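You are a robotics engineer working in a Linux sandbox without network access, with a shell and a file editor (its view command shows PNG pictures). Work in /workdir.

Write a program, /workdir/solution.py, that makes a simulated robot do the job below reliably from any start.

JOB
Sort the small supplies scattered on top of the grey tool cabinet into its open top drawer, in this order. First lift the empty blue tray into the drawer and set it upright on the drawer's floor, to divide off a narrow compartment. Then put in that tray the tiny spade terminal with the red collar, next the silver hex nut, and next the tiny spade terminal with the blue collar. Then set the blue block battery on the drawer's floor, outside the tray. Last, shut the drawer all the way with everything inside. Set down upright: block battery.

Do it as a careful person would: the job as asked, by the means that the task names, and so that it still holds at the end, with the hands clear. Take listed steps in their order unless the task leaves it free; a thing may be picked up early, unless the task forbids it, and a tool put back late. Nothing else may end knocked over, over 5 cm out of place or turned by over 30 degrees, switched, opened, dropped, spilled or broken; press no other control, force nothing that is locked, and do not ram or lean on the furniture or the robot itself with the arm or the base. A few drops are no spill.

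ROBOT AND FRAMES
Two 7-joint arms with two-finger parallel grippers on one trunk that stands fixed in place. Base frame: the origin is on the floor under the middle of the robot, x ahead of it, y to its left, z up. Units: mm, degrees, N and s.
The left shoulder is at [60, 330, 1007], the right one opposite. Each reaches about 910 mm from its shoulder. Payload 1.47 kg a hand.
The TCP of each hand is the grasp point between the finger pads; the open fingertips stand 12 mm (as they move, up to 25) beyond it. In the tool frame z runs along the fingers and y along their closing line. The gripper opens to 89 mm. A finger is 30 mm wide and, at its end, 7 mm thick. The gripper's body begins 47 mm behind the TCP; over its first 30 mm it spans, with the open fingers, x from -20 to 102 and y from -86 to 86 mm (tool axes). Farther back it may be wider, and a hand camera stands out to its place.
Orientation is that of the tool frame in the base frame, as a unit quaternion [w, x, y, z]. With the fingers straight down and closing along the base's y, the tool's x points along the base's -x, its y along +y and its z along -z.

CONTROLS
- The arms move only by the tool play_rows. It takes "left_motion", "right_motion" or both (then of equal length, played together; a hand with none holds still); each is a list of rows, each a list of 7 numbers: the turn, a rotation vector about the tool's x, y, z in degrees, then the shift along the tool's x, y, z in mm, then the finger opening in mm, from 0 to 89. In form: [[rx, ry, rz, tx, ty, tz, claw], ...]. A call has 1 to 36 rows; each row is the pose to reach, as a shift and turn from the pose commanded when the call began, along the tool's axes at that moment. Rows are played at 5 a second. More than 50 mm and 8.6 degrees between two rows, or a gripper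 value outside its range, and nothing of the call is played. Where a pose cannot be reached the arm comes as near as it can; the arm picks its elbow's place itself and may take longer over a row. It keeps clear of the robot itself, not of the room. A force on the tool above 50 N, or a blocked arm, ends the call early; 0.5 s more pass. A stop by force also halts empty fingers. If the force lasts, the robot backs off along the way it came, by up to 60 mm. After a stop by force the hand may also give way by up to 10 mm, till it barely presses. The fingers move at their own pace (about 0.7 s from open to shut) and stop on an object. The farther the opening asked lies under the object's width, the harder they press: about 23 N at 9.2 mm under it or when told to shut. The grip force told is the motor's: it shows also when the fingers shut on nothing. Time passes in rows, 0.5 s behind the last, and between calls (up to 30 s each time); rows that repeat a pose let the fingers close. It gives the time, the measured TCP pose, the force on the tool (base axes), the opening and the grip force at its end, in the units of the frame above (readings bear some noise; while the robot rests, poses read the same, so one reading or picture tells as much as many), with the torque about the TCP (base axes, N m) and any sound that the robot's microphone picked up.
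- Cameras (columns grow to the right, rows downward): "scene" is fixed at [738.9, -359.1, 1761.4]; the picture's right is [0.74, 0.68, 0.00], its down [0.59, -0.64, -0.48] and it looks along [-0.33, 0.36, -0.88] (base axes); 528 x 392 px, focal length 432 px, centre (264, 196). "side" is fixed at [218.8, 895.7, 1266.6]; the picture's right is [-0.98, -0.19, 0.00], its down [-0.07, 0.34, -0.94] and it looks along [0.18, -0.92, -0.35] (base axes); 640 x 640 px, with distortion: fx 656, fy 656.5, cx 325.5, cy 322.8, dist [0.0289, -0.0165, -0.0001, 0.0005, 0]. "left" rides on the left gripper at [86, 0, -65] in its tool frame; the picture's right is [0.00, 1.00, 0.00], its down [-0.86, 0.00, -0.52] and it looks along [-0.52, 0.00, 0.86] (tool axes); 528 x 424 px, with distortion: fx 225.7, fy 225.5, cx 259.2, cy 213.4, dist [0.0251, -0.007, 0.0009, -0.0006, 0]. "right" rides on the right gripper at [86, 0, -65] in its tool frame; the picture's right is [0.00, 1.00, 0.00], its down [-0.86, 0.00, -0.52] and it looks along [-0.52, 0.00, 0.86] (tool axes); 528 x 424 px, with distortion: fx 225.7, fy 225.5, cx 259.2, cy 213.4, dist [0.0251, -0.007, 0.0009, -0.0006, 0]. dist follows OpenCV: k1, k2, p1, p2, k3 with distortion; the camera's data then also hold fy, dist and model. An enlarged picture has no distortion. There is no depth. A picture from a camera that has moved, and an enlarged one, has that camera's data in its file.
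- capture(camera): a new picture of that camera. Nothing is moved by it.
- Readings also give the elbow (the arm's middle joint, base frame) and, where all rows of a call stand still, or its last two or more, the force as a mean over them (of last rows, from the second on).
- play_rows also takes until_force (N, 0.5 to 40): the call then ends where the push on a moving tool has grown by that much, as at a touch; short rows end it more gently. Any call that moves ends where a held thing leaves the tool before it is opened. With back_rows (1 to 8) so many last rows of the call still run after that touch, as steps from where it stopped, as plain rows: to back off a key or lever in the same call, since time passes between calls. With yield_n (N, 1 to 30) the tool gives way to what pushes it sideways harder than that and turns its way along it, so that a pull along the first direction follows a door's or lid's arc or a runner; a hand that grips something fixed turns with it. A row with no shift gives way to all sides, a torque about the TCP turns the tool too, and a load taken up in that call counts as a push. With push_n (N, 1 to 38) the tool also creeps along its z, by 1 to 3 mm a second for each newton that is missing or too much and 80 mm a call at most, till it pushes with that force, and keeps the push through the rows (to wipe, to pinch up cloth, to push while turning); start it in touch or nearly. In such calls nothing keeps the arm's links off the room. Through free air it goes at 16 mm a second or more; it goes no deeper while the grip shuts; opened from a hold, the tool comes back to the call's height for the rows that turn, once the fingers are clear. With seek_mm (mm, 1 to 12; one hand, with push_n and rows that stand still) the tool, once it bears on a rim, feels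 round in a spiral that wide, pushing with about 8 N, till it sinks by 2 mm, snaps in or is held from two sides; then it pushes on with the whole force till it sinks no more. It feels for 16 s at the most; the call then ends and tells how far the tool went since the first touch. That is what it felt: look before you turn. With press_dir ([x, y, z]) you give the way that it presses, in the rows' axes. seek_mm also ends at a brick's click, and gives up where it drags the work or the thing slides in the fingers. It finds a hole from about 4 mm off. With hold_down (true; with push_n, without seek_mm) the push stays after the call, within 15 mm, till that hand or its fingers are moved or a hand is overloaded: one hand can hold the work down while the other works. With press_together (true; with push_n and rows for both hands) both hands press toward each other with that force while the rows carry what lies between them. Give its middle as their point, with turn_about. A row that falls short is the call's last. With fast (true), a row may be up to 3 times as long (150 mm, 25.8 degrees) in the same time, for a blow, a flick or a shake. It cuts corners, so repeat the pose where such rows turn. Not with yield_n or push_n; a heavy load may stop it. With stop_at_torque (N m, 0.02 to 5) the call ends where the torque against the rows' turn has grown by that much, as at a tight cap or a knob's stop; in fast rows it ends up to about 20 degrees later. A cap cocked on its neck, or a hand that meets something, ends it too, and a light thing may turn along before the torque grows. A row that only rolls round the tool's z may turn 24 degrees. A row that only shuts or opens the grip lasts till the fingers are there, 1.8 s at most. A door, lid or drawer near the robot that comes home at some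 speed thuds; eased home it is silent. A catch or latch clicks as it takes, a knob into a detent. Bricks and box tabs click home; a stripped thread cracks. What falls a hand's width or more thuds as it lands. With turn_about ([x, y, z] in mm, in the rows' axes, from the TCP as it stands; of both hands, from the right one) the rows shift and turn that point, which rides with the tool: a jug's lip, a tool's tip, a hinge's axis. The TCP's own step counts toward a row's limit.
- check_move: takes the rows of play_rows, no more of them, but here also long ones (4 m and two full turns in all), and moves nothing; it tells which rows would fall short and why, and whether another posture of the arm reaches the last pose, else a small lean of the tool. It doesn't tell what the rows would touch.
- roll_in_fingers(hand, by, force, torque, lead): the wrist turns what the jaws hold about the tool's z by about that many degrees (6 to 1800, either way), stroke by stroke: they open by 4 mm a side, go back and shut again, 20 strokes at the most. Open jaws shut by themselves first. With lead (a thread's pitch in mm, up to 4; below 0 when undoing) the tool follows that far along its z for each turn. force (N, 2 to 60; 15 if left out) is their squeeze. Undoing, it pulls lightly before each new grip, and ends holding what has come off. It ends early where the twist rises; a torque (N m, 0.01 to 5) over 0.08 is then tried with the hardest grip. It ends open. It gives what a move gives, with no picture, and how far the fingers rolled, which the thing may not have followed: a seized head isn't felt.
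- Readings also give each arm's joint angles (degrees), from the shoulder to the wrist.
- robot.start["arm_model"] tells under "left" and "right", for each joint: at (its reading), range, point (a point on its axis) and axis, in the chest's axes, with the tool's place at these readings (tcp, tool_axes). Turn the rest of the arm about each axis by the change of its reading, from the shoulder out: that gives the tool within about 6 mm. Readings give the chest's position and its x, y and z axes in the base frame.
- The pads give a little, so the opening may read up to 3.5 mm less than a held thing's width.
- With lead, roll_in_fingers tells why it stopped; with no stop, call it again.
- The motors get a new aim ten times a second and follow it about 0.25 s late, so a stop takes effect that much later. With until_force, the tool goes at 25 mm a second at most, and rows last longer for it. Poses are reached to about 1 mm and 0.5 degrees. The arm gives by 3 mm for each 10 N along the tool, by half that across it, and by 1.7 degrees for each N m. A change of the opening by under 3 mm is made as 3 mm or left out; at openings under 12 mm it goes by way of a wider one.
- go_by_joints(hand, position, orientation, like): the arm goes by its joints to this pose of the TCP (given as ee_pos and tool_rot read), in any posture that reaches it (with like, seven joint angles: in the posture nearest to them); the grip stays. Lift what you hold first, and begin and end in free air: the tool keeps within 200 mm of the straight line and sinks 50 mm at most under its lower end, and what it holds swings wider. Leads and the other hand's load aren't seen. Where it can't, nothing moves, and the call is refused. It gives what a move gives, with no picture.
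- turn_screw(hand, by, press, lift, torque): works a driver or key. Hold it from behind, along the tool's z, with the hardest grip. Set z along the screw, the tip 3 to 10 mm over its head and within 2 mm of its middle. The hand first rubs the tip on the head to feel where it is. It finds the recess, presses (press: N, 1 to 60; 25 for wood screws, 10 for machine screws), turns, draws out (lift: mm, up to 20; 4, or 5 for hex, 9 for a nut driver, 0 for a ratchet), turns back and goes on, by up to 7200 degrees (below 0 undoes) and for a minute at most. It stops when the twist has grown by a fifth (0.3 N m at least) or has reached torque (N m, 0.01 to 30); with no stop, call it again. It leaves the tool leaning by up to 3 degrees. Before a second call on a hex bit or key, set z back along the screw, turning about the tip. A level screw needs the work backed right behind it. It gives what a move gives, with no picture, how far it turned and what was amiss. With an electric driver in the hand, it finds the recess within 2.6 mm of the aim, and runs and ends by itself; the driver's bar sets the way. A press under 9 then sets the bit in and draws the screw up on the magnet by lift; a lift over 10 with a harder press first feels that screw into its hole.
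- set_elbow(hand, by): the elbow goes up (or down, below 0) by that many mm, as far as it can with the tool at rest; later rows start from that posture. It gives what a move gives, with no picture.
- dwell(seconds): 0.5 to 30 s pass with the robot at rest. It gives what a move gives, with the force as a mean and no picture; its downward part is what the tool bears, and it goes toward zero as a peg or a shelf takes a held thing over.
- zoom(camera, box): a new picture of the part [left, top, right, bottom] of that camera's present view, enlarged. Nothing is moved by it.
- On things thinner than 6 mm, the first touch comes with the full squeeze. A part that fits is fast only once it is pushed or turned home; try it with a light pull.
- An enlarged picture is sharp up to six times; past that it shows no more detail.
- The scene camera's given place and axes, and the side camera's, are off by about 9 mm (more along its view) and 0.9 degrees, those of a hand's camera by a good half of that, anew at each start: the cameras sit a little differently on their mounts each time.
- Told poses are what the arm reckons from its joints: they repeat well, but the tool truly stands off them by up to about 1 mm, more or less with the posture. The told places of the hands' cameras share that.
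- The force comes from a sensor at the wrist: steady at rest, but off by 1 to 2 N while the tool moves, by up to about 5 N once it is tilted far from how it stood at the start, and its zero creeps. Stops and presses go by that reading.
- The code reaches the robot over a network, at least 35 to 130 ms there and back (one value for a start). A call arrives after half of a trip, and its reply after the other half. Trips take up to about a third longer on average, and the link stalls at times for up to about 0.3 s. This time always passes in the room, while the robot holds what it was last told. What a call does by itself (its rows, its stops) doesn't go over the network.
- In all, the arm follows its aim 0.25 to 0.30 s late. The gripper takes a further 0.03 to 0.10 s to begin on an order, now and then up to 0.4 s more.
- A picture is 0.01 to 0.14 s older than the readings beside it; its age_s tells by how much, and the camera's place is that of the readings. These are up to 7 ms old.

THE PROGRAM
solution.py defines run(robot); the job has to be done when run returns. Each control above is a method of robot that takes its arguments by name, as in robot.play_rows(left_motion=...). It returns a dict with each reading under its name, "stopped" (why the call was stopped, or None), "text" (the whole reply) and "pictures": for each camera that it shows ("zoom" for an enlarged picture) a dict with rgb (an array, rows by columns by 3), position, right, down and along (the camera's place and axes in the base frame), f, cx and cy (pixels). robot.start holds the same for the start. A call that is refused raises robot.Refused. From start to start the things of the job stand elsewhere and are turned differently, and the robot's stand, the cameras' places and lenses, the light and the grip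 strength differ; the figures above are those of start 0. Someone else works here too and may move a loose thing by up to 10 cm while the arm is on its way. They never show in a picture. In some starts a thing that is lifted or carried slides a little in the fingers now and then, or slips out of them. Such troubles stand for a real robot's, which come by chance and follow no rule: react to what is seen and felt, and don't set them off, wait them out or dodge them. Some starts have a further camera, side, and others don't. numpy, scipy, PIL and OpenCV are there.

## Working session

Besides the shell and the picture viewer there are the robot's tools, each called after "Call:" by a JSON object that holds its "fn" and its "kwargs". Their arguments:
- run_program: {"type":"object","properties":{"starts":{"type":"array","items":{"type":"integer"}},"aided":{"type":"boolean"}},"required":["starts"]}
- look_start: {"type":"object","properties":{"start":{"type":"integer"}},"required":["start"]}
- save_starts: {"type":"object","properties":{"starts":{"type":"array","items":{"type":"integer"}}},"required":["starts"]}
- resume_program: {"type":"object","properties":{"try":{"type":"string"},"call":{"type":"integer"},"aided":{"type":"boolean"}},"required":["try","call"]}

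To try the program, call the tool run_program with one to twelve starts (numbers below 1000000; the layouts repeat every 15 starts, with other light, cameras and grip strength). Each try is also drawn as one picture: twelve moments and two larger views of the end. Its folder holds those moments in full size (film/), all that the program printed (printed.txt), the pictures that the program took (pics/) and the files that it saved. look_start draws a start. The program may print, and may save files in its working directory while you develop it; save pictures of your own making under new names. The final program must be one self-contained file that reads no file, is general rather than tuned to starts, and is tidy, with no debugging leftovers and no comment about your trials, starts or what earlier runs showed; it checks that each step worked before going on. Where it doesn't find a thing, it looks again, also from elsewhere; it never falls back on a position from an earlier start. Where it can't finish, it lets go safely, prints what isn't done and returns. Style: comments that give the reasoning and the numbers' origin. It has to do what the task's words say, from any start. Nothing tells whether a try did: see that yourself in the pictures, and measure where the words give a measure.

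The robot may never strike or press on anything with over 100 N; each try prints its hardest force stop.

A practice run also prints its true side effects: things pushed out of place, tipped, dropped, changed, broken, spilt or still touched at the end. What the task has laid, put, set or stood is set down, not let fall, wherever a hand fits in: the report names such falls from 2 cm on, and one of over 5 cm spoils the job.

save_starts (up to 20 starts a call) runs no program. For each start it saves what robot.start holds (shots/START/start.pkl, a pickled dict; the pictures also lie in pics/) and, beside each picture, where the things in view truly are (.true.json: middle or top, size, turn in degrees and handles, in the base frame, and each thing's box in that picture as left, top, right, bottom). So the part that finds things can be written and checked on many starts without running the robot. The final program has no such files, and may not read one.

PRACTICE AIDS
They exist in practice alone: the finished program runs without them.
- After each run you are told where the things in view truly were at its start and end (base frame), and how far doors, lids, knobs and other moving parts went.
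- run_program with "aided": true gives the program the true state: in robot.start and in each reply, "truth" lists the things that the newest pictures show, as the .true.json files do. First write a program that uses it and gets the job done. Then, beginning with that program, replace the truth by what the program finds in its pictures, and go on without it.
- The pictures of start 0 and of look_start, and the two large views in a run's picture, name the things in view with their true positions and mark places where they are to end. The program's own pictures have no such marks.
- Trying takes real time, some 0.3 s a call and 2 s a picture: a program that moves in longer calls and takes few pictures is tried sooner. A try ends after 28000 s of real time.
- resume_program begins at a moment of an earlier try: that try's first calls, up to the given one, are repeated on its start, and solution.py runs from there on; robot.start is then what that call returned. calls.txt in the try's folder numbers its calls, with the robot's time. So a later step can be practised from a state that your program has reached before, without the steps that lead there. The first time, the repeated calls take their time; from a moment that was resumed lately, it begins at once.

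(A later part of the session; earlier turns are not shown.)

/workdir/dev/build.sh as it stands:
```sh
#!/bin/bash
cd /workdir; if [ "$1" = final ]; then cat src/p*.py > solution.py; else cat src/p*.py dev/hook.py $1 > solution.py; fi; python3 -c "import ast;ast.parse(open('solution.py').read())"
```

```bash
cd /workdir && cat dev/hook.py; cat dev/x_full.py; cat dev/full.sh; ls runs/030_start42; cat runs/030_start42/printed.txt; cat runs/030_start42/log.txt | head -150
```

```text
# ---- development logging (not part of the final program) ----
import pickle as _pk, sys as _sys, time as _time, traceback as _tb
_run=run
_LOG=open('log.txt','w'); _N=[0]; _PICS=[]; _TRUTH=[None]
def _log(*a):
    with np.printoptions(precision=1,suppress=True,linewidth=250): print(*a,file=_LOG,flush=True)
def _short(v):
    if isinstance(v,Thing): return 'Thing(%.1f,%.1f z%.0f yaw%.0f s%.2f%s)'%(*v.xy,v.z,v.yaw,v.score,'' if v.size is None else ' h%.0f'%v.size[2])
    if isinstance(v,Pose): return 'Pose(%.1f,%.1f,%.1f y%.0f p%.0f r%.0f)'%(*v.position,v.yaw,v.pitch,v.roll)
    if isinstance(v,Grasp): return 'Grasp(%s o%s c%.1f)'%(_short(v.pose),v.opening,v.cost)
    if isinstance(v,Hold): return 'Hold(%s)'%np.round(v.middle,1)
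    if isinstance(v,Arm): return v.name
    if isinstance(v,View): return 'view%d'%getattr(v,'n',-1)
    if isinstance(v,(list,tuple)): return '['+' '.join(_short(x) for x in v[:5])+']'
    if isinstance(v,float): return '%.1f'%v
    if isinstance(v,np.ndarray): return str(np.round(v,1)) if v.size<8 else 'arr'
    if callable(v): return 'f'
    return str(v)[:80]
def _trace(cls,name):
    f=getattr(cls,name)
    def g(*a,**k):
        t=_time.process_time()
        try: r=f(*a,**k)
        except Exception as e:
            _log('  !',name,_short(a[1:2]),repr(e)[:200]); raise
        _log('  >',name,_short(a[1:]),'->',_short(r),'%.1fs'%(_time.process_time()-t)); return r
    setattr(cls,name,g)
for _n in ('sightings','sight','plan_grasp','pick_up','plan_setting','set_down','is_stowed','recover','locate','follow_tray','draw_out','plan_rake','rake','way_in'):
    if hasattr(Job,_n): _trace(Job,_n)
_ov=overlap
def overlap(*a):
    r=_ov(*a); _log('  overlap %.2f'%r); return r
_vi=View.__init__
def _vinit(s,picture,camera,opening):
    _vi(s,picture,camera,opening); s.n=len(_PICS)
    _PICS.append(({**{k:(cv2.imencode('.png',v)[1] if k=='rgb' else v) for k,v in picture.items()},'truth':_TRUTH[0],'hold':_JOB[0].hold and _JOB[0].hold.kind},camera,opening))
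    _log('  view',s.n,s.rgb.shape[:2],'f%.0f'%s.focal[0],np.round(s.told_place))
View.__init__=_vinit
class _Robot:
    def __init__(s,r): s._r=r; s.start=r.start; s.Refused=r.Refused; s.min_elbow=0
    def __getattr__(s,name):
        f=getattr(s._r,name)
        def g(**k):
            _N[0]+=1; rep=f(**k); _TRUTH[0]=rep.get('truth')
            if name not in('capture','zoom'):
                h='left' if 'left_motion' in k or k.get('hand')=='left' else 'right'
                s.min_elbow=min(s.min_elbow,rep['right_elbow'][1])
                extra=[l for l in rep['text'].split('\n') if not l.startswith(('time_s','left_','right_','chest','left joints','right joints','truth')) and l!=rep['stopped']]
                _log(_N[0],'t%.1f'%rep['time_s'],h[0],len(k.get(h+'_motion',[])),'uf%s'%k['until_force'] if 'until_force' in k else '',rep[h+'_ee_pos'],'F',rep[h+'_force'],'w',rep[h+'_grip_width'],rep[h+'_grasp_force'],'q3 %.0f q4 %.0f q7 %.0f ey %.0f'%(rep[h+'_joint angles'][2],rep[h+'_joint angles'][3],rep[h+'_joint angles'][6],rep[h+'_elbow'][1]),('TOUCH' if 'as was asked' in rep['stopped'] else rep['stopped']) if rep['stopped'] else '',*extra)
            j=_JOB[0] if _JOB else None
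            if j and j.hold and 'truth' in rep and j.busy and name=='play_rows':
                n=j.busy.name; w,*xyz=rep[n+'_tool_rot']; R=Rotation.from_quat([*xyz,w]).as_matrix()
                for t in rep['truth']:
                    if t['name']==_NAMES[j.hold.kind]: _log('     held',(np.array(t['centre'])-rep[n+'_ee_pos'])@R,'thought',j.hold.middle,'yaw',t.get('yaw'),'tilt',t.get('tilt'),t['centre'])
            return rep
        return g
_NAMES={'tray':'small parts tray','red terminal':'red spade terminal','blue terminal':'blue spade terminal','nut':'hex nut','battery':'block battery'}
_ji=Job.__init__; _JOB=[]
def _jinit(s,r): _ji(s,r); _JOB.append(s)
Job.__init__=_jinit
def run(robot):
    r=_Robot(robot)
    try: _run(r)
    finally:
        j=_JOB[0]; c=j.cabinet
        _log('END min elbow y',r.min_elbow,'cab',c and (c.origin,c.yaw,c.panel),[a.camera.mount for a in j.arms.values()])
        _pk.dump({'pics':[(p,vars(c),o) for p,c,o in _PICS],'cab':c and vars(c),'clutter':j.tools},open('pics.pkl','wb'))

# provoked drops of the small parts as they pass the top's edge (or later on the way down), again and again
_ARMED=[None]; _play0=Arm._play; _sd0=Job.set_down; _IN=[False]; _RNG=[None]
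def _sd(s,arm):
    _IN[0]=True
    try: return _sd0(s,arm)
    finally: _IN[0]=False
Job.set_down=_sd
def _play(s,poses,**o):
    j=_JOB[0]
    if _IN[0] and _ARMED[0] and j.hold:
        ks=[k for k,p in enumerate(poses) if _ARMED[0](p.position)]
        if ks:
            _ARMED[0]=None; _play0(s,poses[:ks[0]+1],**o); _log('DROP',j.hold.kind,s.pose.position)
            s.opening=s.width+8; _play0(s,[s.pose]*3); s.opening=0.0; _play0(s,[s.pose]*3); return 'forced slip'
    return _play0(s,poses,**o)
Arm._play=_play

_print=print
def print(*a,**k): _print(*a,**k) if k else (_log('MISHAP',*a),_print(*a))
_st=Job.stow; _ONCE=set()
def _stow(s,kind):
    if kind in __KINDS__ and kind not in _ONCE:
        _ONCE.add(kind); x=np.random.default_rng(int(abs(s.cabinet.origin.sum())*1e4)+len(_ONCE)).uniform(385,430); _ARMED[0]=lambda p:p[0]<x
    r=_st(s,kind)
    if r: _log('RESULT',kind,'ok')
    return r
Job.stow=_stow
#!/bin/bash
cd /workdir; sed "s/__KINDS__/$1/" dev/x_full.py > dev/x.py; dev/build.sh dev/x.py
calls.txt
film
film.png
log.txt
pics
pics.pkl
printed.txt
solution.py
nut: forced slip
nut: it is no longer where it was seen
blue terminal: stopped in row 8 (right hand): the held thing left the tool; the commanded pose is now the measured one
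blue terminal: it isn't in the fingers
blue terminal: it isn't in the fingers
Not done (the blue terminal wasn't found): the blue terminal isn't put away, the battery isn't put away, the drawer isn't shut
1 t4.3 l 18  [540.2, 280.7, 1139.7] F [-0.1, 1.0, 0.7] w 88.7 0.0 q3 -25 q4 91 q7 -100 ey 336 
  view 0 (424, 528) f226 [ 540.  241. 1240.]
3 t7.9 l 14  [659.2, 219.0, 1139.5] F [0.0, 0.7, -0.5] w 88.7 0.0 q3 -17 q4 97 q7 15 ey 311 
  view 1 (424, 528) f226 [ 700.  220. 1240.]
5 t11.1 l 12  [559.5, 182.1, 1109.5] F [0.0, -0.2, 0.0] w 88.7 0.0 q3 -14 q4 88 q7 77 ey 293 
  view 2 (424, 528) f226 [ 600.  241. 1191.]
7 t14.1 l 11  [425.2, 395.4, 1296.4] F [0.1, 0.1, 0.0] w 88.7 0.0 q3 -28 q4 62 q7 1 ey 342 
8 t15.6 l 0  [425.1, 395.4, 1296.3] F [-0.1, 0.3, 0.2] w 88.7 0.2 q3 -3 q4 62 q7 -0 ey 338 
9 t20.0 r 18  [539.8, -180.6, 1139.9] F [0.0, 0.0, -0.5] w 88.7 0.0 q3 -20 q4 94 q7 -90 ey -326 
  view 3 (424, 528) f226 [ 540. -140. 1240.]
11 t23.6 r 14  [660.1, -119.8, 1140.1] F [0.0, 0.1, -0.1] w 88.7 0.1 q3 -19 q4 88 q7 26 ey -279 
  view 4 (424, 528) f226 [ 700. -119. 1240.]
13 t26.8 r 12  [558.5, -81.8, 1108.2] F [0.2, -0.1, 0.0] w 88.7 0.0 q3 -24 q4 75 q7 82 ey -242 
  view 5 (424, 528) f226 [ 599. -139. 1189.]
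15 t33.6 r 12  [429.0, -290.8, 1296.9] F [0.2, -0.1, 0.1] w 88.7 0.0 q3 -29 q4 61 q7 1 ey -330 
16 t35.0 r 0  [429.0, -290.8, 1297.0] F [0.2, 0.0, -0.1] w 88.7 0.0 q3 -29 q4 61 q7 1 ey -329 
17 t39.5 l 19  [318.1, 273.5, 1060.1] F [-0.2, 1.0, 0.8] w 88.7 0.0 q3 -21 q4 143 q7 -92 ey 395 
  view 6 (424, 528) f226 [ 318.  234. 1160.]
19 t41.7 l 7  [317.6, 103.9, 1060.2] F [-0.3, 0.8, 0.6] w 88.7 0.0 q3 -1 q4 143 q7 -75 ey 395 
  view 7 (424, 528) f226 [ 318.   64. 1160.]
21 t44.0 l 7  [318.0, -65.8, 1060.2] F [-0.2, 1.1, 0.7] w 88.7 0.1 q3 16 q4 129 q7 -60 ey 344 
  view 8 (424, 528) f226 [ 318. -106. 1161.]
23 t49.4 l 19  [422.6, 396.1, 1295.9] F [-0.1, -0.1, 0.1] w 88.7 0.1 q3 -4 q4 63 q7 0 ey 338 
  > sightings [tray] -> [Thing(543.5,-38.1 z960 yaw-77 s0.33 h22)] 0.6s
24 t53.5 r 14  [523.5, -73.1, 1069.2] F [-0.1, 0.3, -0.2] w 88.7 0.1 q3 -25 q4 119 q7 -48 ey -345 
  view 9 (424, 528) f226 [ 543.  -37. 1169.]
  view 10 (425, 528) f320 [ 543.  -37. 1170.]
  > sight [tray right view9 Thing(543.5,-38.1 z960 yaw-77 s0.33 h22) 15] -> Thing(543.4,-38.7 z960 yaw-78 s0.73 h22) 0.1s
  > locate [tray] -> [Thing(543.4,-38.7 z960 yaw-78 s0.73 h22) view9] 0.8s
  > is_stowed [tray Thing(543.4,-38.7 z960 yaw-78 s0.73 h22)] -> False 0.0s
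  > plan_grasp [tray right Thing(543.4,-38.7 z960 yaw-78 s0.73 h22) view9] -> Grasp(Pose(500.9,-48.0,991.3 y102 p0 r0) o22 c0.7) 0.2s
27 t57.1 r 12  [500.8, -48.9, 1055.6] F [0.2, -0.1, 0.1] w 21.5 0.0 q3 -22 q4 91 q7 -72 ey -265 
28 t58.5 r 4 uf4.0 [501.2, -47.1, 1040.4] F [0.0, -0.1, 0.0] w 21.5 0.0 q3 -22 q4 94 q7 -73 ey -266 
  view 11 (424, 528) f226 [ 482.   37. 1105.]
  view 12 (425, 528) f284 [ 482.   37. 1105.]
  > sight [tray right view11 Thing(543.4,-38.7 z960 yaw-78 s0.73 h22) 8] -> Thing(543.1,-38.5 z960 yaw-78 s0.40 h22) 0.2s
31 t60.8 r 6 uf4.0 [500.7, -48.4, 1015.4] F [0.1, -0.1, 0.0] w 21.5 0.1 q3 -22 q4 98 q7 -72 ey -266 
32 t63.2 r 9 uf4.0 [501.5, -48.3, 990.9] F [0.3, -0.1, 0.0] w 21.5 0.0 q3 -21 q4 101 q7 -72 ey -262 
  view 13 (424, 528) f226 [ 483.   37. 1055.]
  overlap 0.94
34 t65.0 r 3  [501.5, -48.3, 991.1] F [0.2, 0.0, 0.1] w 2.9 25.3 q3 -21 q4 101 q7 -72 ey -262 
35 t67.6 r 10  [501.0, -47.8, 1040.5] F [0.0, 0.2, -0.6] w 2.9 25.1 q3 -21 q4 94 q7 -72 ey -266 
  > pick_up [tray Thing(543.4,-38.7 z960 yaw-78 s0.73 h22) right Grasp(Pose(500.9,-48.0,991.3 y102 p0 r0) o22 c0.7)] -> None 0.2s
36 t68.9 r 3  [500.9, -48.0, 1054.5] F [-0.1, 0.0, -0.4] w 2.9 24.5 q3 -26 q4 91 q7 -73 ey -262 
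  > plan_setting [right] -> [Pose(330.2,56.0,830.3 y-90 p0 r0) Thing(286.7,56.0 z799 yaw90 s0.00 h22)] 1.0s
  > way_in [right Pose(330.2,56.0,1055.0 y-90 p0 r0)] -> [Pose(330.2,56.0,1055.0 y-90 p0 r0)] 0.0s
37 t74.5 r 20  [376.2, 37.0, 1054.6] F [0.0, 0.0, -0.6] w 2.9 25.1 q3 -19 q4 102 q7 93 ey -288 
38 t76.6 r 7  [329.9, 56.0, 1055.1] F [0.2, 0.1, -0.5] w 2.9 24.7 q3 -14 q4 104 q7 146 ey -294 
39 t84.4 r 36 uf4.0 [329.8, 56.2, 877.7] F [0.0, 0.1, -0.3] w 2.9 24.6 q3 -20 q4 124 q7 143 ey -251 
40 t86.1 r 5 uf4.0 [330.7, 55.7, 851.8] F [0.1, 0.2, -0.3] w 2.9 25.0 q3 -20 q4 126 q7 141 ey -240 
41 t89.2 r 17 uf4.0 [330.6, 56.2, 834.2] F [0.2, 0.1, 0.4] w 2.9 24.5 q3 -19 q4 127 q7 141 ey -231 TOUCH
42 t91.0 r 3  [330.6, 56.3, 834.2] F [0.2, -0.2, 0.2] w 12.8 0.1 q3 -19 q4 127 q7 140 ey -230 
43 t92.9 r 6  [330.5, 56.0, 869.4] F [0.2, 0.1, 0.0] w 12.8 0.1 q3 -20 q4 125 q7 142 ey -249 
  > set_down [right] -> None 1.0s
44 t95.6 r 10  [329.5, 55.8, 1054.8] F [0.0, 0.1, 0.0] w 12.8 0.1 q3 -17 q4 104 q7 145 ey -296 
45 t99.3 r 15  [428.0, -289.2, 1298.2] F [-0.1, 0.2, 0.3] w 88.7 0.0 q3 -49 q4 62 q7 3 ey -339 
46 t101.2 r 0  [427.9, -289.2, 1298.5] F [0.0, -0.1, 0.2] w 88.7 0.0 q3 -3 q4 62 q7 0 ey -326 
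47 t104.7 l 14  [283.0, 85.6, 1070.1] F [-0.3, 0.9, 0.3] w 88.7 0.1 q3 15 q4 153 q7 -18 ey 416 
  view 14 (424, 528) f226 [ 311.   56. 1170.]
  view 15 (425, 528) f532 [ 311.   56. 1170.]
  > sight [tray left view14 Thing(286.7,56.0 z799 yaw90 s0.00 h22) 15] -> Thing(287.9,56.0 z799 yaw-90 s0.85 h22) 0.2s
  > locate [tray] -> [Thing(287.9,56.0 z799 yaw-90 s0.85 h22) view14] 0.2s
  > is_stowed [tray Thing(287.9,56.0 z799 yaw-90 s0.85 h22)] -> True 0.0s
RESULT tray ok
50 t108.8 l 14  [425.7, 394.4, 1296.1] F [-0.3, 0.2, 0.1] w 88.7 0.1 q3 -4 q4 62 q7 0 ey 338 
  > sightings [red terminal] -> [Thing(590.7,340.0 z960 yaw116 s0.91 h5)] 0.7s
51 t111.9 l 9  [550.3, 339.2, 1070.6] F [-0.5, 0.6, -0.4] w 88.7 0.1 q3 0 q4 132 q7 0 ey 328 
  view 16 (424, 528) f226 [ 592.  341. 1170.]
  view 17 (425, 528) f1090 [ 592.  341. 1170.]
  > sight [red terminal left view16 Thing(590.7,340.0 z960 yaw116 s0.91 h5) 15] -> Thing(590.4,339.5 z960 yaw116 s0.97 h5) 0.1s
  > locate [red terminal] -> [Thing(590.4,339.5 z960 yaw116 s0.97 h5) view16] 0.8s
  > is_stowed [red terminal Thing(590.4,339.5 z960 yaw116 s0.97 h5)] -> False 0.0s
  > plan_grasp [red terminal left Thing(590.4,339.5 z960 yaw116 s0.97 h5) view16] -> Grasp(Pose(590.4,339.5,985.6 y-64 p0 r0) o21 c0.7) 0.3s
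54 t116.2 l 15  [590.5, 339.6, 1054.8] F [-0.4, 0.2, 0.0] w 21.2 0.1 q3 -8 q4 90 q7 -67 ey 327 
55 t118.5 l 8 uf4.0 [590.3, 339.4, 1017.8] F [-0.5, 0.1, 0.3] w 21.2 0.0 q3 -8 q4 96 q7 -66 ey 326 
  view 18 (424, 528) f226 [ 629.  262. 1082.]
  view 19 (425, 528) f739 [ 629.  262. 1082.]
  > sight [red terminal left view18 Thing(590.4,339.5 z960 yaw116 s0.97 h5) 8] -> Thing(589.7,340.5 z960 yaw116 s0.97 h5) 0.1s
58 t120.6 l 6 uf4.0 [589.8, 339.9, 991.9] F [-0.3, 0.4, 0.2] w 21.2 0.1 q3 -8 q4 100 q7 -66 ey 326 
59 t122.5 l 9 uf2.5 [589.9, 340.4, 986.1] F [-0.7, 0.3, 0.9] w 21.5 0.3 q3 -8 q4 101 q7 -66 ey 326 TOUCH
60 t123.8 l 3  [590.1, 340.3, 986.1] F [-0.4, 0.4, 2.3] w 21.5 0.2 q3 -8 q4 101 q7 -66 ey 326 
61 t125.5 l 3  [590.0, 340.1, 985.8] F [-0.4, -0.6, 2.3] w 7.2 28.5 q3 -8 q4 101 q7 -67 ey 326 
62 t127.7 l 8  [590.5, 340.9, 1017.2] F [-0.3, 0.1, 0.2] w 7.2 27.8 q3 -8 q4 96 q7 -66 ey 327 
  > pick_up [red terminal Thing(590.4,339.5 z960 yaw116 s0.97 h5) left Grasp(Pose(590.4,339.5,985.6 y-64 p0 r0) o21 c0.7)] -> None 0.1s
63 t129.2 l 4  [590.2, 340.4, 1054.7] F [-0.4, 0.1, 0.2] w 7.2 27.7 q3 -7 q4 90 q7 -66 ey 327 
  > plan_setting [left] -> [Pose(290.6,87.9,827.9 y0 p0 r0) Thing(291.9,88.0 z802 yaw0 s0.00 h5)] 1.2s
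  > way_in [left Pose(290.6,87.9,1055.0 y0 p0 r0)] -> [Pose(450.7,-106.0,1055.0 y-32 p0 r-0) Pose(290.6,87.9,1055.0 y0 p0 r0)] 0.0s
64 t137.4 l 31  [290.1, 88.3, 1054.4] F [-0.4, 0.3, 0.3] w 7.2 27.9 q3 5 q4 129 q7 44 ey 387 
  view 20 (424, 528) f226 [ 377.   89. 1120.]
  view 21 (425, 528) f233 [ 377.   89. 1120.]
  > sight [tray left view20 Thing(287.9,56.0 z799 yaw-90 s0.85 h22) 110] -> Thing(287.3,55.0 z799 yaw-89 s-0.68 h22) 0.5s
  > follow_tray [left view20] -> False 0.5s
67 t146.0 l 36 uf4.0 [291.1, 87.5, 875.0] F [-0.3, 0.2, 0.1] w 7.2 28.2 q3 8 q4 152 q7 44 ey 353 
68 t147.6 l 5 uf4.0 [290.5, 87.3, 850.0] F [-0.3, -0.1, 0.2] w 7.2 28.1 q3 8 q4 154 q7 44 ey 340 
69 t149.7 l 7 uf2.5 [290.1, 88.2, 831.2] F [-0.5, 0.2, 0.2] w 7.2 28.1 q3 8 q4 155 q7 45 ey 332 
70 t151.1 l 3  [290.0, 88.2, 831.2] F [-0.5, 0.1, 0.2] w 17.1 0.0 q3 8 q4 155 q7 45 ey 332 
71 t153.0 l 6  [290.3, 88.0, 866.1] F [-0.3, 0.2, 0.0] w 17.1 0.1 q3 8 q4 153 q7 44 ey 349 
  > set_down [left] -> None 1.8s
72 t155.6 l 10  [291.5, 87.8, 1055.4] F [-0.4, 0.1, 0.2] w 17.1 0.0 q3 6 q4 129 q7 44 ey 386 
73 t158.7 l 12  [281.5, 116.3, 1069.9] F [-0.4, 1.2, 0.1] w 88.7 0.0 q3 -5 q4 156 q7 7 ey 515 
  view 22 (424, 528) f226 [ 312.   89. 1170.]
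  view 23 (425, 528) f1090 [ 312.   89. 1170.]
  > sight [red terminal left view22 Thing(291.9,88.0 z802 yaw0 s0.00 h5) 15] -> Thing(291.3,94.8 z802 yaw-176 s0.95 h5) 0.1s
  view 24 (425, 528) f279 [ 312.   89. 1170.]
  > sight [tray left view22 Thing(287.3,55.0 z799 yaw-89 s-0.68 h22) 110] -> Thing(288.6,56.1 z799 yaw-90 s0.76 h22) 0.5s
  > follow_tray [left view22] -> False 0.5s
  > locate [red terminal] -> [Thing(291.3,94.8 z802 yaw-176 s0.95 h5) view22] 0.6s
  > is_stowed [red terminal Thing(291.3,94.8 z802 yaw-176 s0.95 h5)] -> True 0.0s
RESULT red terminal ok
77 t162.9 l 13  [424.7, 394.0, 1297.0] F [-0.3, 0.1, 0.0] w 88.7 0.1 q3 -35 q4 62 q7 2 ey 345 
78 t164.5 l 0  [424.8, 393.8, 1296.5] F [-0.3, 0.2, 0.3] w 88.7 0.1 q3 -19 q4 62 q7 1 ey 341 
  > sightings [nut] -> [Thing(507.5,-167.0 z960 yaw0 s1.88 h5) Thing(621.6,135.1 z960 yaw0 s0.51 h5) Thing(621.7,190.0 z960 yaw0 s0.16 h5)] 1.1s
79 t167.8 r 8  [469.0, -181.5, 1069.7] F [0.2, 0.0, -0.2] w 88.7 0.0 q3 4 q4 141 q7 -3 ey -356 
  view 25 (424, 528) f226 [ 507. -166. 1169.]
  view 26 (425, 528) f914 [ 507. -166. 1169.]
  > sight [nut right view25 Thing(507.5,-167.0 z960 yaw0 s1.88 h5) 15] -> Thing(506.8,-167.5 z960 yaw0 s2.05 h5) 0.1s
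  > locate [nut] -> [Thing(506.8,-167.5 z960 yaw0 s2.05 h5) view25] 1.3s
  > is_stowed [nut Thing(506.8,-167.5 z960 yaw0 s2.05 h5)] -> False 0.0s
  > plan_grasp [nut right Thing(506.8,-167.5 z960 yaw0 s2.05 h5) view25] -> Grasp(Pose(506.8,-167.5,985.5 y15 p0 r0) o25 c0.0) 0.3s
82 t170.6 r 7  [507.0, -167.0, 1055.6] F [0.0, 0.0, 0.1] w 24.9 0.0 q3 6 q4 103 q7 5 ey -313 
83 t172.8 r 8 uf4.0 [507.0, -167.2, 1017.4] F [0.0, 0.1, 0.0] w 24.9 0.1 q3 6 q4 109 q7 5 ey -312 
  view 27 (424, 528) f226 [ 591. -144. 1081.]
  view 28 (425, 528) f842 [ 591. -144. 1082.]
  > sight [nut right view27 Thing(506.8,-167.5 z960 yaw0 s2.05 h5) 8] -> Thing(507.1,-167.9 z960 yaw0 s1.92 h5) 0.1s
86 t174.8 r 5 uf4.0 [506.7, -168.4, 991.9] F [0.0, 0.1, 0.1] w 24.9 0.1 q3 6 q4 112 q7 5 ey -312 
87 t176.8 r 9 uf2.5 [507.8, -167.9, 985.5] F [0.2, 0.2, 0.3] w 24.9 0.1 q3 6 q4 113 q7 5 ey -311 TOUCH
88 t178.0 r 3  [507.8, -167.9, 985.4] F [-0.1, 0.0, 2.2] w 24.9 0.1 q3 6 q4 113 q7 5 ey -311 
89 t179.7 r 3  [507.7, -167.9, 985.4] F [-0.3, 0.0, 2.7] w 11.6 28.3 q3 6 q4 113 q7 5 ey -311 
90 t182.0 r 8  [506.2, -167.7, 1016.8] F [-0.2, 0.0, -0.1] w 11.6 28.2 q3 6 q4 109 q7 5 ey -313 
  > pick_up [nut Thing(506.8,-167.5 z960 yaw0 s2.05 h5) right Grasp(Pose(506.8,-167.5,985.5 y15 p0 r0) o25 c0.0)] -> None 0.2s
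91 t183.4 r 4  [506.1, -167.7, 1055.0] F [-0.1, 0.0, 0.2] w 11.6 28.4 q3 6 q4 104 q7 5 ey -313 
  > plan_setting [right] -> [Pose(292.8,55.7,827.8 y0 p0 r0) Thing(292.6,56.1 z802 yaw0 s0.00 h5)] 0.9s
  > way_in [right Pose(292.8,55.7,1055.0 y0 p0 r0)] -> [Pose(450.7,-106.0,1055.0 y8 p0 r0) Pose(292.8,55.7,1055.0 y0 p0 r0)] 0.0s
92 t186.8 r 9  [402.3, -35.8, 1054.5] F [0.1, 0.0, -0.2] w 11.6 28.1 q3 18 q4 109 q7 34 ey -308 
DROP nut [ 402.3  -35.8 1054.5]
93 t188.3 r 3  [402.4, -35.9, 1054.5] F [-0.1, 0.0, -0.2] w 19.7 0.1 q3 18 q4 109 q7 34 ey -308  heard: thud
94 t189.7 r 3  [402.4, -35.9, 1054.5] F [-0.1, 0.0, -0.2] w 0.0 23.0 q3 18 q4 109 q7 34 ey -308 
  ! set_down [right] Mishap('forced slip')
MISHAP nut: forced slip
95 t192.8 r 11  [427.2, -291.6, 1297.2] F [0.1, -0.1, 0.1] w 88.7 0.1 q3 -2 q4 62 q7 0 ey -326 
  > recover [] -> None 0.0s
96 t196.5 l 15  [266.4, -1.1, 1070.5] F [-0.6, 1.1, 0.6] w 88.7 0.2 q3 10 q4 147 q7 -9 ey 435 
  view 29 (424, 528) f226 [ 289.  -35. 1170.]
  view 30 (425, 528) f1092 [ 289.  -35. 1171.]
  > sight [nut left view29 Thing(402.2,-35.5 z799 yaw0 s2.05 h5) 15] -> Thing(403.0,-35.9 z799 yaw0 s1.65 h5) 0.2s
  view 31 (425, 528) f287 [ 290.  -35. 1171.]
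  > sight [tray left view29 Thing(288.6,56.1 z799 yaw-90 s0.76 h22) 110] -> Thing(288.4,55.7 z799 yaw90 s0.47 h22) 0.5s
  > follow_tray [left view29] -> False 0.5s
  > locate [nut] -> [Thing(403.0,-35.9 z799 yaw0 s1.65 h5) view29] 0.8s
  > is_stowed [nut Thing(403.0,-35.9 z799 yaw0 s1.65 h5)] -> False 0.0s
```

```bash
cd /workdir && cat src/p2_view.py src/p3_find.py
```

```text
# ---------------------------------------------------------------------------
# Pictures
# ---------------------------------------------------------------------------
class Grid:
    """A level patch of the world as an image: rows along x, columns along y."""

    def __init__(self, x0, x1, y0, y1, cell):
        self.origin, self.cell = np.array([x0, y0], float), cell
        self.shape = int(round((x1 - x0) / cell)) + 1, int(round((y1 - y0) / cell)) + 1
        self.xy = self.world(*np.indices(self.shape))

    @classmethod
    def around(cls, point, half, cell):
        return cls(point[0] - half, point[0] + half, point[1] - half, point[1] + half, cell)

    def world(self, row, col):
        return self.origin + self.cell * np.stack([row, col], -1)

    def points(self, z):
        return np.dstack([self.xy, np.full(self.shape, z)])


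@dataclass
class Camera:
    """What is learnt about a hand camera: its error on the mount (turn in degrees and
    shift in mm, camera axes) and the gains that take out its colour cast."""
    mount: np.ndarray = field(default_factory=lambda: np.zeros(6))
    gains: np.ndarray = field(default_factory=lambda: np.ones(3))


class View:
    """A hand camera's picture, taken with the fingers at that opening."""

    def __init__(self, picture, camera, opening):
        self.rgb = np.ascontiguousarray(picture["rgb"], np.uint8)
        self.told_axes = np.column_stack([picture[k] for k in ("right", "down", "along")])
        self.told_place = np.array(picture["position"], float)
        self.focal = np.array([picture["f"], picture.get("fy", picture["f"])], float)
        self.centre = np.array([picture["cx"], picture["cy"]], float)
        self.dist = np.array(picture.get("dist", np.zeros(5)), float)
        self.camera, self.mount, self.opening = camera, camera.mount, opening

    @property
    def axes(self):
        return self.told_axes @ Rotation.from_rotvec(self.mount[:3], degrees=True).as_matrix()

    @property
    def place(self):
        return self.told_place + self.told_axes @ self.mount[3:]

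    def _warp(self, xy):
        k1, k2, p1, p2, k3 = self.dist
        x, y = xy[..., 0], xy[..., 1]
        r2 = x * x + y * y
        gain = 1 + r2 * (k1 + r2 * (k2 + r2 * k3))
        return np.stack([x * gain + 2 * p1 * x * y + p2 * (r2 + 2 * x * x),
                         y * gain + p1 * (r2 + 2 * y * y) + 2 * p2 * x * y], -1)

    def _pixel(self, local):
        # The lens model holds only in the field of view, so what lies outside is held off.
        flat = np.clip(local[..., :2] / np.maximum(local[..., 2:], 1e-3), -1.5, 1.5)
        return self._warp(flat) * self.focal + self.centre

    def pixel(self, points):
        return self._pixel((np.asarray(points, float) - self.place) @ self.axes)

    def at_height(self, pixels, z):
        """Where the rays of these pixels meet the level plane at z."""
        seen = (np.asarray(pixels, float) - self.centre) / self.focal
        flat = seen
        for _ in range(4):
            flat = flat + seen - self._warp(flat)
        ray = np.concatenate([flat, np.ones_like(flat[..., :1])], -1) @ self.axes.T
        return self.place + ray * (z - self.place[2]) / ray[..., 2:]

    def tool_pixel(self, points):
        """Pixels of points that are given in the tool frame."""
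        s, c = np.sin(np.radians(CAMERA_LEAN)), np.cos(np.radians(CAMERA_LEAN))
        told = (np.asarray(points, float) - CAMERA) @ np.array([[0, -c, -s], [1, 0, 0], [0, -s, c]])
        return self._pixel(Rotation.from_rotvec(self.mount[:3], degrees=True)
                           .apply(told - self.mount[3:], inverse=True))

    def unhidden(self):
        """The pixels that the hand itself does not cover."""
        free = np.ones(self.rgb.shape[:2], np.uint8)
        # An unmeasured mount may be 5 mm off, a measured one about 1.5.
        pad = 1.5 if self.mount.any() else 5.0
        for low, high in hand_boxes(self.opening)[:11]:
            outline = self.tool_pixel(corners(low - pad, high + pad)).astype(np.int32)
            cv2.fillConvexPoly(free, cv2.convexHull(outline), 0)
        return free

    def sample(self, image, points):
        """The image's values at these world points (a 2-D array of them), and which are in sight."""
        u, v = np.moveaxis(self.pixel(points).astype(np.float32), -1, 0).copy()
        free = self.unhidden()
        free[[0, -1]] = free[:, [0, -1]] = 0
        return (cv2.remap(image, u, v, cv2.INTER_LINEAR, borderMode=cv2.BORDER_REPLICATE),
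                cv2.remap(free, u, v, cv2.INTER_NEAREST) > 0)

    def plan(self, grid, z):
        """The picture laid onto the level plane at z."""
        return self.sample((self.rgb * self.camera.gains).astype(np.float32), grid.points(z))


def blur(image, sigma):
    return cv2.GaussianBlur(image, (0, 0), sigma)


def blur_within(image, mask, sigma):
    weight = mask.astype(np.float32)
    return blur(image * weight, sigma) / np.maximum(blur(weight, sigma), 1e-3)


def disc(radius):
    return cv2.getStructuringElement(cv2.MORPH_ELLIPSE, (2 * int(radius) + 1,) * 2)


def morph(mask, operation, radius):
    return cv2.morphologyEx(mask.astype(np.uint8), operation, disc(radius)) > 0


def blobs(mask):
    """Each connected part of a mask, as (rows, columns)."""
    count, labels, stats, _ = cv2.connectedComponentsWithStats(mask.astype(np.uint8))
    for k in range(1, count):
        left, top, width, height, _ = stats[k]
        rows, cols = np.nonzero(labels[top:top + height, left:left + width] == k)
        yield rows + top, cols + left


def outlines(mask):
    return cv2.findContours(mask.astype(np.uint8), cv2.RETR_EXTERNAL, cv2.CHAIN_APPROX_NONE)[0]


def mat_grain(view, grid):
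    """The mat's cloudy pattern in plan, and where the view shows bare mat."""
    rgb, seen = view.plan(grid, TOP)
    rgb = blur(rgb, 1.0)
    light = np.log(rgb.mean(2) + 8)
    level = cv2.medianBlur(np.clip(light * 40, 0, 255).astype(np.uint8), 41) / 40
    tint = (rgb[..., 2] - rgb[..., 0]) / (rgb.mean(2) + 20)
    slope = np.hypot(cv2.Sobel(light, cv2.CV_32F, 1, 0), cv2.Sobel(light, cv2.CV_32F, 0, 1)) / 8
    # Whatever stands on the mat has sharper edges or more colour than the pattern.
    bare = (seen & (slope < 0.05) & (np.abs(light - level) < 0.35)
            & (np.abs(tint - np.median(tint[seen])) < 0.15))
    bare = morph(bare, cv2.MORPH_ERODE, 4)
    grain = (blur_within(light, bare, 1.3) - blur_within(light, bare, 7)) * bare
    return grain.astype(np.float32), bare


def match_grain(first, second, grid, reach):
    """World points at which two plans show the same patch of mat."""
    (grain_a, bare_a), (grain_b, bare_b) = first, second
    half, pairs = 20, []
    for row in range(half + reach, grid.shape[0] - half - reach, 16):
        for col in range(half + reach, grid.shape[1] - half - reach, 16):
            patch = np.s_[row - half:row + half + 1, col - half:col + half + 1]
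            if min(bare_a[patch].mean(), bare_b[patch].mean()) < 0.85:
                continue
            window = grain_b[row - half - reach:row + half + reach + 1,
                             col - half - reach:col + half + reach + 1]
            score = cv2.matchTemplate(window, grain_a[patch], cv2.TM_CCOEFF_NORMED)
            r, c = np.unravel_index(score.argmax(), score.shape)
            if score[r, c] > 0.55 and 0 < r < 2 * reach and 0 < c < 2 * reach:
                pairs.append([grid.world(row, col),
                              grid.world(row + r - reach + vertex(score[r - 1:r + 2, c]),
                                         col + c - reach + vertex(score[r, c - 1:c + 2]))])
    return np.array(pairs).reshape(-1, 2, 2)


def vertex(three):
    """Offset of a parabola's peak from the middle one of three samples."""
    bend = three[0] - 2 * three[1] + three[2]
    return 0.5 * (three[0] - three[2]) / bend if bend < 0 else 0.0


def calibrate(views):
    """Measure a hand camera's mount error from views with different wrist turns:
    only with the right mount do they agree on where each patch of the mat lies.
    Returns the number of patches that agree within 1 mm."""
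    mount = views[0].mount
    grid = Grid.around(np.mean([view.place for view in views], axis=0), 270, 1.0)
    spread = np.array([0.6] * 3 + [4.0] * 3)    # the stated size of the error
    for reach in (22, 6):
        plans = [mat_grain(view, grid) for view in views]
        links = []
        for i in range(len(views)):
            for j in range(i):
                pairs = match_grain(plans[i], plans[j], grid, reach)
                pairs = np.dstack([pairs, np.full(pairs.shape[:2], TOP)])
                links.append((views[i], views[i].pixel(pairs[:, 0]),
                              views[j], views[j].pixel(pairs[:, 1])))

        def misses(guess):
            mount[:] = guess
            gaps = [a.at_height(pa, TOP) - b.at_height(pb, TOP) for a, pa, b, pb in links]
            return np.concatenate([np.vstack(gaps)[:, :2].ravel(), guess / spread])

        for scale in (4.0, 1.5, 0.7):
            mount[:] = least_squares(misses, mount.copy(), loss="cauchy", f_scale=scale).x
    # The mat is grey, which gives the colour cast.
    grey = np.median(np.vstack([view.plan(grid, TOP)[0][bare]
                                for view, (_, bare) in zip(views, plans)]), axis=0) + 1
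    views[0].camera.gains *= grey.mean() / grey
    return int((np.hypot(*misses(mount.copy())[:-6].reshape(-1, 2).T) < 1.0).sum())


# ---------------------------------------------------------------------------
# The cabinet
# ---------------------------------------------------------------------------
class Cabinet:
    """Its frame: origin in the middle of the top's front edge, u into it, v to the left."""

    def __init__(self, origin, yaw):
        self.origin, self.yaw = np.array(origin, float), yaw
        self.panel = 0.0    # u of the inner face of the drawer's front panel

    def world(self, u, v, z=None):
        xy = self.origin + np.stack(np.broadcast_arrays(u, v), -1) @ turn("z", self.yaw)[:2, :2].T
        return xy if z is None else np.concatenate([xy, np.full_like(xy[..., :1], z)], -1)

    def local(self, xy):
        uv = (np.asarray(xy, float)[..., :2] - self.origin) @ turn("z", self.yaw)[:2, :2]
        return uv[..., 0], uv[..., 1]

    def on_mat(self, xy, margin=0.0):
        u, v = self.local(xy)
        inset = RIM_WIDTH + margin
        return (u > inset) & (u < CABINET_DEPTH - inset) & (np.abs(v) < CABINET_WIDTH / 2 - inset)

    def in_drawer(self, xy, margin=0.0, beyond=0.0):
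        """Over the drawer's floor, as far as it is open (and `beyond` that, under the top)."""
        u, v = self.local(xy)
        return ((u > self.panel + LINER + margin) & (u < beyond - margin)
                & (np.abs(v) < DRAWER_WIDTH / 2 - margin))

    def floor_in_sight(self, view, xy, margin=0.0):
        """The same, as far as the front rail lets that view reach."""
        u, height = self.local(view.place)[0], view.place[2]
        limits = [-u * (z - FLOOR) / (height - z) for z in (PANEL_TOP, RIM_TOP) if z < height]
        return self.in_drawer(xy, margin, min([self.panel + DRAWER_DEPTH, *limits]))


def edge_profile(views, cabinet, z, u, v, axis):
    """How much lighter it gets toward rising u (axis 0) or v (axis 1), on average
    along the other direction.  Steps are capped, so only a long edge counts."""
    points = cabinet.world(*np.meshgrid(u, v, indexing="ij"), z)
    total, count = 0.0, 0.0
    for view in views:
        light, seen = view.sample(np.log(view.rgb.mean(2, dtype=np.float32) + 8), points)
        step = np.roll(light, -2, axis) - np.roll(light, 2, axis)
        seen = np.roll(seen, -2, axis) & np.roll(seen, 2, axis)
        total = total + (np.tanh(step) * seen).sum(1 - axis)
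        count = count + seen.sum(1 - axis)
    profile = total / np.maximum(count, 30)
    profile[:2] = profile[-2:] = 0
    return profile


def find_cabinet(views):
    """The pale rim frames the dark mat: find the place and turn of that frame."""
    inner_width, inner_depth = (int(size - 2 * RIM_WIDTH) for size in (CABINET_WIDTH, CABINET_DEPTH))
    middle = np.mean([view.place[:2] for view in views], axis=0)
    half_height = (TOP + RIM_TOP) / 2
    u, v = np.arange(-380.0, 460.0), np.arange(-520.0, 520.0)
    found = []
    for yaw in np.arange(-8.0, 8.1, 1.0):
        frame = Cabinet(middle, yaw)
        along = edge_profile(views, frame, half_height, u, np.arange(-220.0, 220.0, 8), 0)
        across = edge_profile(views, frame, half_height, np.arange(-140.0, 200.0, 8), v, 1)
        front = along[inner_depth:] - along[:-inner_depth]
        right = across[inner_width:] - across[:-inner_width]
        found.append((front.max() + right.max(), yaw,
                      frame.world(u[front.argmax()] - RIM_WIDTH, v[right.argmax()] + inner_width / 2)))
    strength, yaw, origin = max(found, key=lambda item: item[0])
    return Cabinet(origin, yaw) if strength > 0.6 else None


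def refine_front(views, cabinet):
    """From over the drawer the rim's upper inner edge stands sharp against the mat."""
    u, places = np.arange(-4.0, 22.0, 0.5), []
    for side in (-1, 1):
        profile = -edge_profile(views, cabinet, RIM_TOP, u, side * np.arange(60.0, 280.0, 4), 0)
        peak = profile > 0.6 * profile.max()
        places.append(np.average(u[peak], weights=profile[peak]) - RIM_WIDTH)
    cabinet.origin = cabinet.world(np.mean(places), 0.0)
    cabinet.yaw += np.degrees(np.arctan2(places[0] - places[1], 340.0))


def find_panel(views, cabinet):
    """u of the drawer panel's inner face.  Going inward, the bright pull begins
    and, a known way on, the pale panel gives way to the black inside."""
    u, v = np.arange(-420.0, 30.0), np.arange(-200.0, 200.0, 4)
    pull = edge_profile(views, cabinet, PANEL_TOP - 2.5, u, v, 0)
    inside = -edge_profile(views, cabinet, PANEL_TOP, u, v, 0)
    span = int(HANDLE_OUT + PANEL_THICK)
    both = pull[:-span] + inside[span:]
    return u[both.argmax()] + span if both.max() > 0.5 else None


def looks_shut(view, cabinet):
    """Whether the bright pull begins where it does when the panel is flush with the front."""
    u = np.arange(-70.0, -10.0)
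    pull = edge_profile([view], cabinet, PANEL_TOP - 2.5, u, np.arange(-200.0, 200.0, 4), 0)
    return pull.max() > 0.15 and abs(u[pull.argmax()] + HANDLE_OUT) < 6


def sharp_things(view, grid, z, region, slope):
    """In plan, what stands out from a plain grey ground by a sharp edge or by colour."""
    rgb, seen = view.plan(grid, z)
    seen = morph(seen & region, cv2.MORPH_ERODE, 3 / grid.cell)
    if not seen.any():
        return seen, seen
    rgb = blur(rgb, 1.0 / grid.cell)
    light = np.log(rgb.mean(2) + 12)
    edge = np.hypot(cv2.Sobel(light, cv2.CV_32F, 1, 0), cv2.Sobel(light, cv2.CV_32F, 0, 1)) / 8
    colour = np.ptp(rgb, axis=2) / (rgb.mean(2) + 25)
    return seen & ((edge > slope * grid.cell) | (colour > 0.3)), seen


def drawer_clutter(views, cabinet, grid):
    """The heights of the tools in the drawer, over the grid; 0 where there is none."""
    floor = Grid(*np.ravel([(c.min(), c.max()) for c in np.moveaxis(grid.xy, -1, 0)]), 1.0)
    lit = cabinet.in_drawer(floor.xy, 3, 20)    # farther in, the top's shadow has an edge of its own
    shadows = []
    for view in views:
        marks, seen = sharp_things(view, floor, FLOOR, lit & cabinet.floor_in_sight(view, floor.xy, 3), 0.06)
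        filled = np.zeros(floor.shape, np.uint8)
        for rows, cols in blobs(morph(marks, cv2.MORPH_CLOSE, 4)):
            if max(np.ptp(rows), np.ptp(cols)) > 22:    # smaller marks are stains
                cv2.fillConvexPoly(filled, cv2.convexHull(np.column_stack([cols, rows])), 1)
        shadows.append((view, filled, seen.astype(np.uint8)))
    covered = np.zeros(grid.shape, bool)
    for height in (8.0, 28.0):
        # A place is taken if it lies inside an outline in every view that sees it.
        votes, voters = 0, 0
        for view, filled, seen in shadows:
            eye = view.place
            behind = eye[:2] + (grid.xy - eye[:2]) * (eye[2] - FLOOR) / (eye[2] - FLOOR - height)
            rows, cols = np.moveaxis((behind - floor.origin).astype(np.float32), -1, 0).copy()
            sees = cv2.remap(seen, cols, rows, cv2.INTER_NEAREST)
            voters = voters + sees
            votes = votes + sees * cv2.remap(filled, cols, rows, cv2.INTER_NEAREST)
        covered |= (votes == voters) & (votes > 0)
    heights, inward = np.zeros(grid.shape), cv2.distanceTransform(covered.astype(np.uint8), cv2.DIST_L2, 5)
    for rows, cols in blobs(covered):   # a tool is about as tall as it is thick, and 70 mm at most
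        heights[rows, cols] = FLOOR + min(round(2 * grid.cell * inward[rows, cols].max()), 70)
    return heights
```

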